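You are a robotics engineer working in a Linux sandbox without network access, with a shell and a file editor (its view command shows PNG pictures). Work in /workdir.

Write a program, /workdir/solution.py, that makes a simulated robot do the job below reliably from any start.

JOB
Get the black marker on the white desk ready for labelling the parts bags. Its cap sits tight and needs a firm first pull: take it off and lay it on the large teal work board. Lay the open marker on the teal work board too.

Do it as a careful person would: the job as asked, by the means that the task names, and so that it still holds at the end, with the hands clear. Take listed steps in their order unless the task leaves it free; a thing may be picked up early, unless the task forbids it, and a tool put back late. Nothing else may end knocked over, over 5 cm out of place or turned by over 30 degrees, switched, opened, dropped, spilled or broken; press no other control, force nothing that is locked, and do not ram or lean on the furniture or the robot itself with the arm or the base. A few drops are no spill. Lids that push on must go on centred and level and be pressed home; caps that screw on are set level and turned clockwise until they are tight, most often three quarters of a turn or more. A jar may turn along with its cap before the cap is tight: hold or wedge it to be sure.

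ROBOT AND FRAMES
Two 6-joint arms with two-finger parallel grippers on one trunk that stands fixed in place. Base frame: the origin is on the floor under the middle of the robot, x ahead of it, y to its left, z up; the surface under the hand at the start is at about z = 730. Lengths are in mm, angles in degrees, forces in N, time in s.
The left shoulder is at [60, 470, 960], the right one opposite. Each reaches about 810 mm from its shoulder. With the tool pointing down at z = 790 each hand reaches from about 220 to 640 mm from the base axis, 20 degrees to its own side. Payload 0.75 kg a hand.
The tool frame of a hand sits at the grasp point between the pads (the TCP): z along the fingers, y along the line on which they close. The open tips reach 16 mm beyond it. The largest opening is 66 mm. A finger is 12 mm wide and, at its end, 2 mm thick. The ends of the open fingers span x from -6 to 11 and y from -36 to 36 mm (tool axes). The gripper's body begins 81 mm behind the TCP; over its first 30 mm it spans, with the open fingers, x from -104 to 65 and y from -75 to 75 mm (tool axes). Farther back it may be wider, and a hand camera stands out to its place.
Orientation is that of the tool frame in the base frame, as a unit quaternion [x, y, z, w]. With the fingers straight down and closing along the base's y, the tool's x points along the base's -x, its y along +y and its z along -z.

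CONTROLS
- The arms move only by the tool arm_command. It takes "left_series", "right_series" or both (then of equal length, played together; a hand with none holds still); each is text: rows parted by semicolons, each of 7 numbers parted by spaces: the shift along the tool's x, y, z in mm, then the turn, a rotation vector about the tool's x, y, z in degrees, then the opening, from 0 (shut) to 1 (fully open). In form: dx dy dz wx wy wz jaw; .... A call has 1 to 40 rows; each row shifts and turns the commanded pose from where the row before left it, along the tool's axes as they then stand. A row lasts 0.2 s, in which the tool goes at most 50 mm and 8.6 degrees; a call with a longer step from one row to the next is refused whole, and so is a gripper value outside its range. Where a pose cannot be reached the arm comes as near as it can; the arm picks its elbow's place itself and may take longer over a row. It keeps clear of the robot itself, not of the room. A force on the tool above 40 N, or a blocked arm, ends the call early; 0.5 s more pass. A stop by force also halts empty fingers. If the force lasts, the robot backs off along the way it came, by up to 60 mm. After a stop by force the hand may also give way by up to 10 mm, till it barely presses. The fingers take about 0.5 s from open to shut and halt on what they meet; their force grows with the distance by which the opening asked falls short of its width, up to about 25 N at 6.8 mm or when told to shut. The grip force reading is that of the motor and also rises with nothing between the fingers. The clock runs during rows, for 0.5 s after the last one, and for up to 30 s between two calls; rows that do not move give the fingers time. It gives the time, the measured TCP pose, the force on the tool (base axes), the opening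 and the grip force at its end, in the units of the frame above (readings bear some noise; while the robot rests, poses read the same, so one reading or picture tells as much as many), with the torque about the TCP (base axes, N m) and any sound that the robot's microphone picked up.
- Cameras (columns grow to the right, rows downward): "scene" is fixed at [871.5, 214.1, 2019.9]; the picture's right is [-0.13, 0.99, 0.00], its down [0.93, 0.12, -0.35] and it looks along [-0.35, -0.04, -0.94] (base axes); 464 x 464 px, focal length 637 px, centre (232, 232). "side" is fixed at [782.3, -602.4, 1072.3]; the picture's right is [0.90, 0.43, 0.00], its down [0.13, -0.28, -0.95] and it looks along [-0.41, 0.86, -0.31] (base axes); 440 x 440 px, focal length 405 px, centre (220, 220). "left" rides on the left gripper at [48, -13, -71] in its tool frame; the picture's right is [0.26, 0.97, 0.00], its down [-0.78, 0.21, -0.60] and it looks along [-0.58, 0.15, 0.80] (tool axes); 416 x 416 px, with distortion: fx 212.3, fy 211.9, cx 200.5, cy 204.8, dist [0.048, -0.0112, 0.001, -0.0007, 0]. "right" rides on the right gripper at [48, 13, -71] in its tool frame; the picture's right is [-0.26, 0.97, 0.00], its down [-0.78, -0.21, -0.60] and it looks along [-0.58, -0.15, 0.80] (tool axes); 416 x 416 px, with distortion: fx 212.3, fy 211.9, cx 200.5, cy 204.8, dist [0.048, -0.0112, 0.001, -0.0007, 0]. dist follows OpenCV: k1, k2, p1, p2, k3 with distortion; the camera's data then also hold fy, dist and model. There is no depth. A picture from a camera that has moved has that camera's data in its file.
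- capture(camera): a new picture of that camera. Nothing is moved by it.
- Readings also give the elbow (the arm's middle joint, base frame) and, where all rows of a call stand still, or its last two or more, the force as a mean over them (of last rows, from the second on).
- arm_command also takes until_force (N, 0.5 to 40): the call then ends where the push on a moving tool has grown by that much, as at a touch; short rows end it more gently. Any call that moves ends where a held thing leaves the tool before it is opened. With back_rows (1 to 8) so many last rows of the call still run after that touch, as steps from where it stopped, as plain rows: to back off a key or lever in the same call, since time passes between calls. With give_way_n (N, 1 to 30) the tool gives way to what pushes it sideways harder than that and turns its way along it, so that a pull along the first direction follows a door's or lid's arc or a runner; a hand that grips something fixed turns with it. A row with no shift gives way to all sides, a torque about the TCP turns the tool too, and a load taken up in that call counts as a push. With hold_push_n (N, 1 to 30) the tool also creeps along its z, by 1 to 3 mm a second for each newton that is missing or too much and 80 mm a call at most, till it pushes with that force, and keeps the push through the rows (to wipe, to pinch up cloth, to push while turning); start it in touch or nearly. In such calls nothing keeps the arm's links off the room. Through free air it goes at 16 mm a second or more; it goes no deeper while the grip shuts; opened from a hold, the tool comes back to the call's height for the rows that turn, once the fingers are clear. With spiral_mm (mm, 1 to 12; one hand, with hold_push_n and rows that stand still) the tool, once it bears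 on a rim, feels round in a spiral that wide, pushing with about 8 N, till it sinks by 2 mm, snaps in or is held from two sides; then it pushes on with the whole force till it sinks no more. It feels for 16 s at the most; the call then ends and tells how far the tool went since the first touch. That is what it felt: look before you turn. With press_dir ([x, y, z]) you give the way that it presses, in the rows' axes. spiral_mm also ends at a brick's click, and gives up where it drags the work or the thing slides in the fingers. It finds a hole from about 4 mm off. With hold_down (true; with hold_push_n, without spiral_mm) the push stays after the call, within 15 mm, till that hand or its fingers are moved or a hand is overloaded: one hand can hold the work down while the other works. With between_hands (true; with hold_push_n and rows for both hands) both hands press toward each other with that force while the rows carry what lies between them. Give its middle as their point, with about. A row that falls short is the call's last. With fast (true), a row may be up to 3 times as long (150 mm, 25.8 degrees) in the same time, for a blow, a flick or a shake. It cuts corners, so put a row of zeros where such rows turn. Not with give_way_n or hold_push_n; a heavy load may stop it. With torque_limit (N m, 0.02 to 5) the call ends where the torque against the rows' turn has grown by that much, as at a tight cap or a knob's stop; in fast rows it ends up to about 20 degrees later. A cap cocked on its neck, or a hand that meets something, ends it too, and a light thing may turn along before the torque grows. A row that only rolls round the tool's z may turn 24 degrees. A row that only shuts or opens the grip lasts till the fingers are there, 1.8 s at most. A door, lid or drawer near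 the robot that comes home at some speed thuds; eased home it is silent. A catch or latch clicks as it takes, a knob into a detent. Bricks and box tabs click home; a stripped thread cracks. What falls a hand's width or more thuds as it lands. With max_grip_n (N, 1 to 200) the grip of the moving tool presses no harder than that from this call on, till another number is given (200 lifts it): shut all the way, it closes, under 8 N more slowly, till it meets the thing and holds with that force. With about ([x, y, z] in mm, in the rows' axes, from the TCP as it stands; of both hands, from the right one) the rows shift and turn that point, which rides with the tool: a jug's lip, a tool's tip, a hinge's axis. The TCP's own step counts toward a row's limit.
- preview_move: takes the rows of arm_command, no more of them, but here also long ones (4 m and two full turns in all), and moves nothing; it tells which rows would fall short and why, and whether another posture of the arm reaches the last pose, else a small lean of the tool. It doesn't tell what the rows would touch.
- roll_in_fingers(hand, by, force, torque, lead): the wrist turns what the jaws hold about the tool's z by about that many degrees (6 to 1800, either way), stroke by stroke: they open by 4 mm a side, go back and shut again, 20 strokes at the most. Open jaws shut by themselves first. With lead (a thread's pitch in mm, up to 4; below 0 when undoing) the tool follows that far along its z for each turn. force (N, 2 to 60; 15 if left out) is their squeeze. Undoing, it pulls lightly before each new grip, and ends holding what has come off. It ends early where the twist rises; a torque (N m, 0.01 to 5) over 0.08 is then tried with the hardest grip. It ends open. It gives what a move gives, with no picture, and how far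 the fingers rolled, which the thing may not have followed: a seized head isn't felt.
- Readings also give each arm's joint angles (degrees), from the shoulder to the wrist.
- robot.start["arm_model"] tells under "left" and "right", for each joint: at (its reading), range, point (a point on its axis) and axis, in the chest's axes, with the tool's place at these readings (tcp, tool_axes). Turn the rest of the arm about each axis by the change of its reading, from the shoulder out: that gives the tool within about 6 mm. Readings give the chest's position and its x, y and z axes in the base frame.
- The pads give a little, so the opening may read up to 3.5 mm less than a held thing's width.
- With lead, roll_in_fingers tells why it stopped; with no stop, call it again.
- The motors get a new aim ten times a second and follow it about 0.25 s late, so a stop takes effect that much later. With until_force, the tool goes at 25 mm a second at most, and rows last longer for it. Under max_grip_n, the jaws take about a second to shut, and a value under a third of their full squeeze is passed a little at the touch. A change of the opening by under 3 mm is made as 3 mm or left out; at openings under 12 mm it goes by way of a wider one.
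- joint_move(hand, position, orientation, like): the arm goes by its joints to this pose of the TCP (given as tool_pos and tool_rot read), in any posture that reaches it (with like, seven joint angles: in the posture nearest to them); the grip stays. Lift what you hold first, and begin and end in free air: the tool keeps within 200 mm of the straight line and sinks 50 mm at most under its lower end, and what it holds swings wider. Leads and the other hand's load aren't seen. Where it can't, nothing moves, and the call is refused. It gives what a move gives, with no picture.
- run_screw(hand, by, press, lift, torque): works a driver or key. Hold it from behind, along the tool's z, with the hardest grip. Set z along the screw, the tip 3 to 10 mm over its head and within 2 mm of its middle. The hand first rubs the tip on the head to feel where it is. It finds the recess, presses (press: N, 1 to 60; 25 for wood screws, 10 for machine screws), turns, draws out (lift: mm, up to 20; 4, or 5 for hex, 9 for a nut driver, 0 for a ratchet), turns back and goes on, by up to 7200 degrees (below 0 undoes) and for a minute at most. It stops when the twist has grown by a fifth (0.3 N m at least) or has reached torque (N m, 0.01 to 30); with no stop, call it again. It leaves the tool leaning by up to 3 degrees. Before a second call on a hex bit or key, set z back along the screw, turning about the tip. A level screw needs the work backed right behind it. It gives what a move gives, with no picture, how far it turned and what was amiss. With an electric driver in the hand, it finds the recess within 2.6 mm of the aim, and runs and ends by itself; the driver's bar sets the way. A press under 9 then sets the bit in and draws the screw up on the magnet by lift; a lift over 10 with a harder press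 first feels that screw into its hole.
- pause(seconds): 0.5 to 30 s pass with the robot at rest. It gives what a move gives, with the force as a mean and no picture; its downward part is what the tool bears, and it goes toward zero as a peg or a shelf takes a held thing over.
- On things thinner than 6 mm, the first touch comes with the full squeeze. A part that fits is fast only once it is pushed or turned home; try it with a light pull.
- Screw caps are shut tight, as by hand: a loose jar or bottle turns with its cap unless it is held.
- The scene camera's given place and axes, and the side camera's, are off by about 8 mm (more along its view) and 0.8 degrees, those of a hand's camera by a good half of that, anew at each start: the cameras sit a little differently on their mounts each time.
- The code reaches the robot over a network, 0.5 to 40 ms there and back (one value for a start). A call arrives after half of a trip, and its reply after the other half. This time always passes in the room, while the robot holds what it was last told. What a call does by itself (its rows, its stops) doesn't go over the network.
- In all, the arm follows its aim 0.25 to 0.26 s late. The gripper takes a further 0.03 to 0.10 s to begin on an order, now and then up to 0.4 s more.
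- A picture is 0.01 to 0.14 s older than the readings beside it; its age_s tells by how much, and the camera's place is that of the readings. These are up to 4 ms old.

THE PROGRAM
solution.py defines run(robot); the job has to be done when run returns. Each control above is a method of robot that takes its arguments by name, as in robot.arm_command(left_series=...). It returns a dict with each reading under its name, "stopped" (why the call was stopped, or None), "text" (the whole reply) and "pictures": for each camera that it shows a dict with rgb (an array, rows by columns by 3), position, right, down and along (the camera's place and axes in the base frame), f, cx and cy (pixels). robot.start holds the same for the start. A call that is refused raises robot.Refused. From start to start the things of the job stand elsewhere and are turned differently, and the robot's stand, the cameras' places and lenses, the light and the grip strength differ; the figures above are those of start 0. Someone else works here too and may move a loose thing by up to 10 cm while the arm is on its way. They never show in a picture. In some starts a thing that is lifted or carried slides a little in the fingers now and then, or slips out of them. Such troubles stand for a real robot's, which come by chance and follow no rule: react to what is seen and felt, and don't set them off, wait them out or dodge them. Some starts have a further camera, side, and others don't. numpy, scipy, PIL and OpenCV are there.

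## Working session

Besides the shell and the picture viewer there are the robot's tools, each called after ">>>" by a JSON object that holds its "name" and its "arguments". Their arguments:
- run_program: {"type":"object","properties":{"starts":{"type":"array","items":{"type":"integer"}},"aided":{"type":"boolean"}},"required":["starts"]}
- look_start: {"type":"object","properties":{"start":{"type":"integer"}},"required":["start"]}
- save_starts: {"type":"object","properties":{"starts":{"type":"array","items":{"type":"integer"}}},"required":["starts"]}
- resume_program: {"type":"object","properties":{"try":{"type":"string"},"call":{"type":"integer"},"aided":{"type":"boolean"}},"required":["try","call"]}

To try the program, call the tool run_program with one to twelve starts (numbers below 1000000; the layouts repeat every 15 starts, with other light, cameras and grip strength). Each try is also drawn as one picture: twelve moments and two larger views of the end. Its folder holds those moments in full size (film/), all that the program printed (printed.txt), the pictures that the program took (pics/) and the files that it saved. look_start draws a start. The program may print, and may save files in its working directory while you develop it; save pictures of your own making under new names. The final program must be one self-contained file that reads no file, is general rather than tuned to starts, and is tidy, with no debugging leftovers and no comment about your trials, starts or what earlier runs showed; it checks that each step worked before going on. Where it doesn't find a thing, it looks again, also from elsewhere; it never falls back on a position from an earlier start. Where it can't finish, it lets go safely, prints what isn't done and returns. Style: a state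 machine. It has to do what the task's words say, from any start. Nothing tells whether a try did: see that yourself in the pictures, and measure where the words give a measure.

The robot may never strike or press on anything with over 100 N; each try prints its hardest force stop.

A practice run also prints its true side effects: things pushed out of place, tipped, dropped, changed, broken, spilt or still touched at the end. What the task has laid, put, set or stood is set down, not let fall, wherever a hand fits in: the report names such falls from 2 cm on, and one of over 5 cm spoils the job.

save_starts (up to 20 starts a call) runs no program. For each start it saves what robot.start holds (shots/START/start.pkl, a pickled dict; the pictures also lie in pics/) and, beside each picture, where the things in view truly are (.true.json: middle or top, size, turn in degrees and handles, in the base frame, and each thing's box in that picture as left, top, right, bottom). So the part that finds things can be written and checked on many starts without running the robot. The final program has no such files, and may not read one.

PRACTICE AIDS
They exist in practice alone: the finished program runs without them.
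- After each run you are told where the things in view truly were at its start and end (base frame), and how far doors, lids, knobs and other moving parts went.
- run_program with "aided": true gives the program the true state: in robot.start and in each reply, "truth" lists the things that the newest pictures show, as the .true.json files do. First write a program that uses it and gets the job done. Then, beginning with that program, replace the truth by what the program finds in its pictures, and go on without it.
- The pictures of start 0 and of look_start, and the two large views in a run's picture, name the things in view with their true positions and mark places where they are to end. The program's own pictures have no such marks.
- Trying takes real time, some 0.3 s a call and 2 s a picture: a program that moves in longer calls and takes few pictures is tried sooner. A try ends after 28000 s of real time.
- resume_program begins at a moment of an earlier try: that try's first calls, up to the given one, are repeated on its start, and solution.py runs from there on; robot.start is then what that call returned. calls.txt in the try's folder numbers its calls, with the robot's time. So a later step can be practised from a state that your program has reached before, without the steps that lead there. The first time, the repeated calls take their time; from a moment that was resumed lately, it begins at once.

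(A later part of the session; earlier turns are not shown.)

View /tmp/a.png

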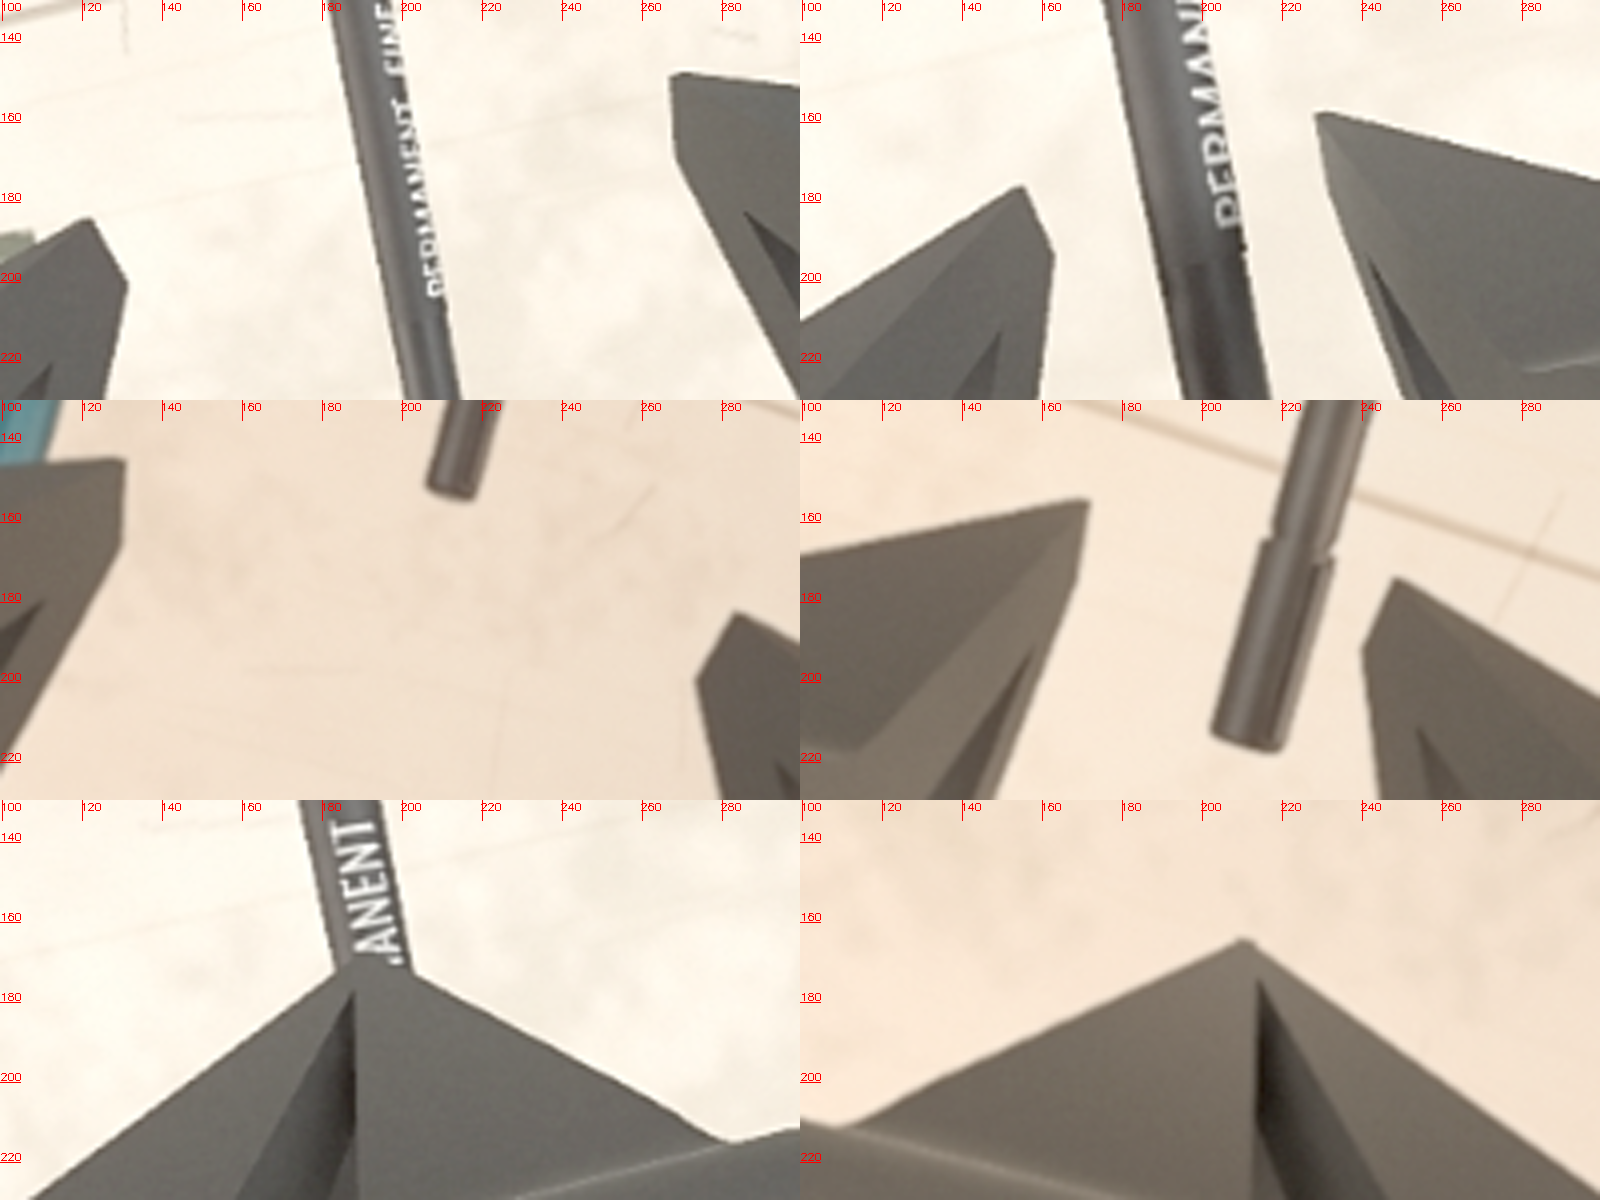

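```bash
cd /workdir; cat > dev/tip.py <<'E'
import cv2,numpy as np,pickle
from scipy.spatial.transform import Rotation as Rot
np.set_printoptions(precision=2,suppress=True,linewidth=200)
for s in range(4):
  d=pickle.load(open(f'shots/{s}/start.pkl','rb'))
  for h in('left','right'):
    p=d['pictures'][h];R=Rot.from_quat(d[h+'_tool_rot']).as_matrix()
    print(s,h,R.T@(p['position']-d[h+'_tool_pos']),R.T@p['right'],R.T@p['down'],R.T@p['along'],p['f'],p['cx'],p['cy'],p['dist'])
d=pickle.load(open(f'shots/6/start.pkl','rb'))
obs={'right':[[(-33,122,184),(-16.6,155,176),(33,267,148),(16.6,228.5,158),(0,190,167)],[(-33,131.5,201),(-16.6,163,193.5),(33,268.5,169),(16.6,232,178)]],
'left':[[(-33,131,144.5),(-16.5,172,154.5),(33,283.5,182.5),(16.5,248.5,174),(0,210.5,164.5)],[(-33,130,166),(-16.5,168.5,175),(33,273.5,200),(16.5,240,192)]]}
for h in obs:
    p=d['pictures'][h];R=Rot.from_quat(d[h+'_tool_rot']).as_matrix();C=R.T@(p['position']-d[h+'_tool_pos']);A=R.T@np.c_[p['right'],p['down'],p['along']]
    K=np.array([[p['f'],0,p['cx']],[0,p['fy'],p['cy']],[0,0,1]])
    for o in obs[h]:
        M=np.zeros((3,3));b=np.zeros(3)
        for y,u,v in o:
            n=cv2.undistortPoints(np.array([[[u,v]]],float),K,p['dist']).ravel();r=A@np.r_[n,1];r/=np.linalg.norm(r)
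            P=np.eye(3)-np.outer(r,r);M+=P;b+=P@(C-[0,y,0])
        print(h,np.linalg.solve(M,b))
ims=[]
for h in('left','right'):
    acc=np.mean([cv2.imread(f'shots/{s}/pics/000_{h}.png').max(2)<90 for s in range(20)],0)
    ims.append(cv2.resize((255-acc*255).astype(np.uint8),None,fx=1.8,fy=1.8))
cv2.imwrite('/tmp/a.png',np.hstack(ims))
E
python3 dev/tip.py
```

```text
0 left [ 47.34 -12.27 -70.6 ] [0.26 0.97 0.  ] [-0.78  0.21 -0.6 ] [-0.58  0.15  0.8 ] 212.3 200.5 204.8 [ 0.05 -0.01  0.   -0.    0.  ]
0 right [ 48.24  12.44 -71.07] [-0.26  0.97 -0.  ] [-0.77 -0.21 -0.6 ] [-0.58 -0.15  0.8 ] 212.3 200.5 204.8 [ 0.05 -0.01  0.   -0.    0.  ]
1 left [ 48.51 -13.03 -70.53] [0.26 0.97 0.  ] [-0.78  0.21 -0.59] [-0.57  0.15  0.8 ] 212.3 200.5 204.8 [ 0.05 -0.01  0.   -0.    0.  ]
1 right [ 48.    12.89 -70.85] [-0.26  0.97  0.  ] [-0.78 -0.2  -0.59] [-0.57 -0.16  0.8 ] 212.3 200.5 204.8 [ 0.05 -0.01  0.   -0.    0.  ]
2 left [ 47.75 -13.07 -70.61] [0.26 0.97 0.  ] [-0.78  0.21 -0.6 ] [-0.58  0.15  0.8 ] 212.3 200.5 204.8 [ 0.05 -0.01  0.   -0.    0.  ]
2 right [ 48.24  12.79 -70.75] [-0.26  0.97 -0.  ] [-0.77 -0.21 -0.6 ] [-0.58 -0.15  0.8 ] 212.3 200.5 204.8 [ 0.05 -0.01  0.   -0.    0.  ]
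3 left [ 48.37 -12.83 -70.32] [ 0.26  0.97 -0.  ] [-0.78  0.2  -0.6 ] [-0.57  0.15  0.8 ] 212.3 200.5 204.8 [ 0.05 -0.01  0.   -0.    0.  ]
3 right [ 48.07  12.95 -70.58] [-0.26  0.97 -0.  ] [-0.78 -0.21 -0.59] [-0.57 -0.15  0.8 ] 212.3 200.5 204.8 [ 0.05 -0.01  0.   -0.    0.  ]
right [ 8.56 -2.55 13.72]
right [-1.46 -2.59 13.84]
left [10.6   1.72 10.59]
left [ 0.83  1.9  10.89]
```

View /tmp/a.png

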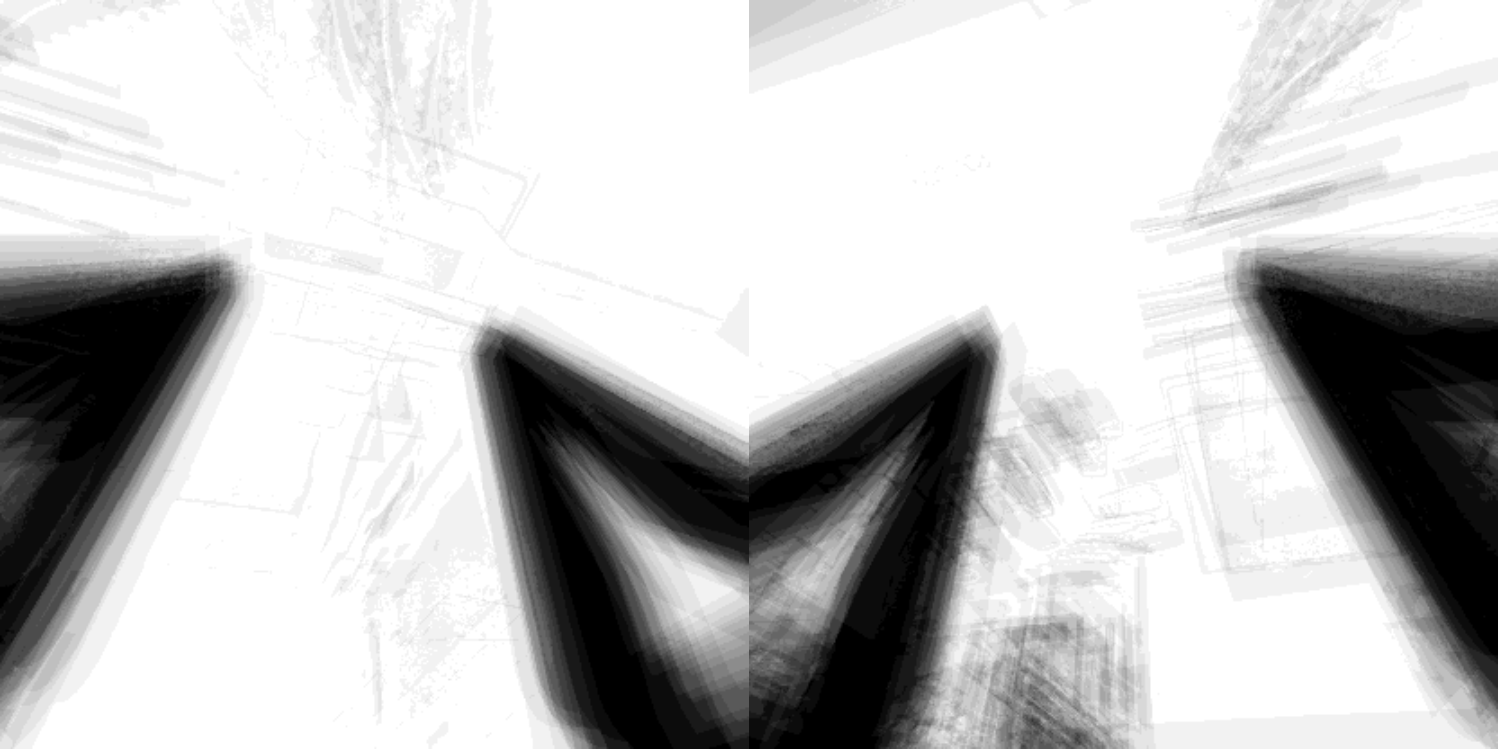

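```bash
cd /workdir; cat > dev/tipfit.py <<'E'
import cv2,numpy as np,pickle
from scipy.spatial.transform import Rotation as Rot
from scipy.optimize import least_squares
from scipy.ndimage import map_coordinates as mc
np.set_printoptions(precision=3,suppress=True,linewidth=200)
def cam(r,h):
    p=r['pictures'][h];R=Rot.from_quat(r[h+'_tool_rot']).as_matrix()
    return dict(C=R.T@(p['position']-r[h+'_tool_pos']),A=R.T@np.c_[p['right'],p['down'],p['along']],p=p,w=r[h+'_width'],h=h)
def proj(c,X):
    p=c['p'];q=(X-c['C'])@c['A'];x=q[...,0]/q[...,2];y=q[...,1]/q[...,2];r=x*x+y*y;k=p['dist'];g=1+k[0]*r+k[1]*r*r
    return np.stack([p['f']*(x*g+2*k[2]*x*y+k[3]*(r+2*x*x))+p['cx'],p['fy']*(y*g+2*k[3]*x*y+k[2]*(r+2*y*y))+p['cy']],-1)
def edges(m,w):
    xa,xb,z,d2,ya,dx3,dy3=m;out=[]
    for s in(-1,1):
        A=np.array([xa,s*w/2,z]);B=np.array([xb,s*w/2,z]);A2=A+[0,s*ya,0]
        for a,b,n in[(A,B,6),(B,B+28*np.array([d2,0,-1]),10),(A2,A2+24*np.array([dx3,s*dy3,-1]),10)]:
            t=np.linspace(.15,.85,n)[:,None];out.append((a+t*(b-a),np.tile((b-a)/np.linalg.norm(b-a),(n,1))))
    return np.vstack([o[0] for o in out]),np.vstack([o[1] for o in out])
def search(c,m):
    X,T=edges(m,c['w']);g=np.log(cv2.GaussianBlur(c['p']['rgb'].astype(np.float32),(0,0),1.2).max(2)+10)
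    gx=cv2.Sobel(g,-1,1,0)/8;gy=cv2.Sobel(g,-1,0,1)/8
    u=proj(c,X);t=proj(c,X+T)-u;t/=np.linalg.norm(t,axis=1)[:,None];n=np.c_[-t[:,1],t[:,0]]
    k=len(X)//2
    for sl in(slice(0,k),slice(k,None)):
        cen=u[sl][6:].mean(0);n[sl]*=np.sign(((u[sl]-cen)*n[sl]).sum(1))[:,None]
    best=np.zeros(3)
    for rng,st in((10,1),(1,.25)):
        a=np.arange(-rng,rng+.01,st);D=best+np.stack(np.meshgrid(a,a,a),-1).reshape(-1,3)
        U=proj(c,X[None]-D[:,None]);v=mc(gx,[U[...,1],U[...,0]],order=1)*n[:,0]+mc(gy,[U[...,1],U[...,0]],order=1)*n[:,1]
        sc=np.tanh(v/.12).mean(1);best=D[sc.argmax()]
    u=proj(c,X-best);o=np.arange(-4,4.01,.25);U=u[:,None]+n[:,None]*o[None,:,None]
    g=cv2.GaussianBlur(c['p']['rgb'].astype(np.float32),(0,0),1.).max(2);gx=cv2.Sobel(g,-1,1,0)/8;gy=cv2.Sobel(g,-1,0,1)/8
    v=mc(gx,[U[...,1],U[...,0]],order=1)*n[:,:1]+mc(gy,[U[...,1],U[...,0]],order=1)*n[:,1:]
    return best,sc.max(),u+n*o[v.argmax(1)][:,None],n,v.max(1)>8
cs=[]
for s in range(20):
    d=pickle.load(open(f'shots/{s}/start.pkl','rb'))
    for h in('left','right'):cs.append(cam(d,h))
m=np.array([8.,-2,14,-.1,1,.3,.5])
for it in range(5):
    S=[search(c,m) for c in cs]
    def f(x):
        r=[];D=x[7:].reshape(-1,3)
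        for c,s,d in zip(cs,S,D):
            X,_=edges(x[:7],c['w']);r.append(((proj(c,X-d)-s[2])*s[3]).sum(1)*s[4]*(s[1]>.5))
        return np.r_[np.concatenate(r),D.ravel()*.05]
    x=least_squares(f,np.r_[m,np.ravel([s[0] for s in S])],loss='soft_l1',f_scale=.5,max_nfev=20).x;m=x[:7]
    print(m,np.median([s[1] for s in S]),np.median(abs(f(x))))
print(np.c_[x[7:].reshape(-1,3),[s[0] for s in S],[s[1] for s in S]][:14],x[7:].reshape(-1,3).std(0),abs(x[7:].reshape(-1,3)).max(0),sorted(round(s[1],2) for s in S))
L=pickle.load(open('runs/003_start6/log.pkl','rb'))
for t,r in L[1:]:
    for h in r.get('pictures',{}):
        if h in('left','right') and r[h+'_width']>20: c=cam(r,h);print(t,h,c['w'],c['C'],*search(c,m)[:2])
E
time python3 dev/tipfit.py
```

```text
[ 8.717 -1.136 15.849 -0.179  3.235  0.205  0.395] 0.8458231108176599 0.3536624534941115
[ 8.568 -1.013 15.926 -0.185  3.     0.215  0.395] 0.9065640943375634 0.34784736710446895
[ 8.593 -1.022 15.937 -0.185  2.87   0.218  0.387] 0.910240196839999 0.3486566387062711
[ 8.623 -1.027 15.934 -0.184  2.807  0.215  0.394] 0.9120313010354248 0.33950290188656435
[ 8.593 -1.014 15.935 -0.185  2.901  0.218  0.384] 0.9117493614413235 0.33644944904695506
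[[-5.545 -3.755 -0.482 -5.75  -3.75   0.75   0.816]
 [-5.161  1.235  7.221 -5.25   1.25   7.25   0.824]
 [-1.296  0.465  2.195 -1.5    0.5    3.25   0.893]
 [-0.531 -1.714  4.221 -0.75  -1.75   4.75   0.934]
 [-2.263  2.476  0.977 -2.5    2.5    1.75   0.916]
 [ 0.359  0.102 -3.78   0.5    0.    -3.75   0.888]
 [ 3.242 -0.329 -3.97   3.    -0.25  -3.     0.922]
 [-4.308 -4.712 -1.308 -4.25  -4.75  -1.25   0.958]
 [ 4.297 -1.101 -7.195  4.    -1.    -6.     0.947]
 [-1.788  0.591 -0.044 -1.75   0.5    0.25   0.817]
 [-4.876  3.348 -0.999 -5.     3.25  -0.25   0.957]
 [-2.136 -3.358  0.224 -2.5   -3.25   1.5    0.953]
 [-1.381 -1.543  4.833 -1.25  -1.5    4.75   0.855]
 [ 0.869  2.461  1.566  0.75   2.25   2.25   0.911]] [3.28  2.966 4.504] [7.156 7.481 9.791] [np.float64(0.82), np.float64(0.82), np.float64(0.82), np.float64(0.82), np.float64(0.85), np.float64(0.85), np.float64(0.85), np.float64(0.86), np.float64(0.86), np.float64(0.87), np.float64(0.87), np.float64(0.88), np.float64(0.89), np.float64(0.89), np.float64(0.9), np.float64(0.9), np.float64(0.9), np.float64(0.9), np.float64(0.91), np.float64(0.91), np.float64(0.91), np.float64(0.91), np.float64(0.91), np.float64(0.92), np.float64(0.92), np.float64(0.92), np.float64(0.92), np.float64(0.92), np.float64(0.93), np.float64(0.93), np.float64(0.94), np.float64(0.94), np.float64(0.95), np.float64(0.95), np.float64(0.95), np.float64(0.95), np.float64(0.96), np.float64(0.96), np.float64(0.96), np.float64(0.97)]
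a right 66.0 [ 48.101  12.373 -70.422] [1.   2.25 1.75] 0.9422411665440571
a left 66.0 [ 47.895 -13.334 -70.919] [-1.75 -1.    5.25] 0.871581065917491
c right 33.0 [ 47.695  12.879 -70.862] [0.5 1.5 5. ] 0.923600122068322
e right 33.2 [ 47.908  12.44  -70.851] [0.   1.75 5.25] 0.9202749847848835
g left 66.0 [ 48.043 -13.113 -70.262] [-1.75 -1.    4.75] 0.925977480922614
g left 33.0 [ 47.662 -13.047 -70.69 ] [-2.5  -0.75  7.75] 0.8978266755020404
e left 33.2 [ 47.796 -13.112 -70.585] [-2.25 -0.75  7.  ] 0.8541889342426703
real	0m41.691s
user	0m44.363s
sys	0m1.786s
```

```bash
cd /workdir; cat > dev/top.py <<'E'
import cv2,numpy as np,pickle,json
def project(p,X):
    A=np.c_[p['right'],p['down'],p['along']];q=(X-p['position'])@A
    x=q[...,0]/q[...,2];y=q[...,1]/q[...,2]
    return np.stack([p['f']*x+p['cx'],p['f']*y+p['cy']],-1)
def top(p,z,x0=250,x1=900,y0=-200,y1=500,res=2):
    X,Y=np.meshgrid(np.arange(x0,x1,res),np.arange(y0,y1,res),indexing='ij')
    U=project(p,np.stack([X,Y,0*X+z],-1)).astype(np.float32)
    return cv2.remap(p['rgb'],U[...,0],U[...,1],cv2.INTER_LINEAR)
ims=[]
for s in [0,1,3,5,6,8,10,11,12,13,14,16,17,18,19,2]:
    d=pickle.load(open(f'shots/{s}/start.pkl','rb'));im=top(d['pictures']['scene'],742)
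    f=cv2.GaussianBlur(im.astype(np.float32),(0,0),1)
    desk=np.median(f[20:70,100:250].reshape(-1,3),0)
    g=f/desk
    t=(g[...,2]-g[...,0])/(g[...,2]+g[...,0]+.05)
    v=cv2.applyColorMap(np.clip(t*255/.5,0,255).astype(np.uint8),cv2.COLORMAP_TURBO)
    th=json.load(open(f'shots/{s}/pics/000_scene.true.json'))['things'];b=[t for t in th if t['name']=='work board'][0]
    box=cv2.boxPoints((((b['centre'][1]+200)/2,(b['centre'][0]-250)/2),(350,460)[::-1] if 0 else (230,175),-(b['yaw']%180-90)))
    cv2.polylines(v,[box.astype(np.int32)],True,(255,255,255),1)
    cv2.putText(v,f'{s} {desk.astype(int)}',(4,14),0,.45,(255,255,255));ims.append(v)
cv2.imwrite('/tmp/a.png',np.vstack([np.hstack(ims[i:i+4]) for i in range(0,16,4)]))
E
python3 dev/top.py
```

```text
(no output)
```

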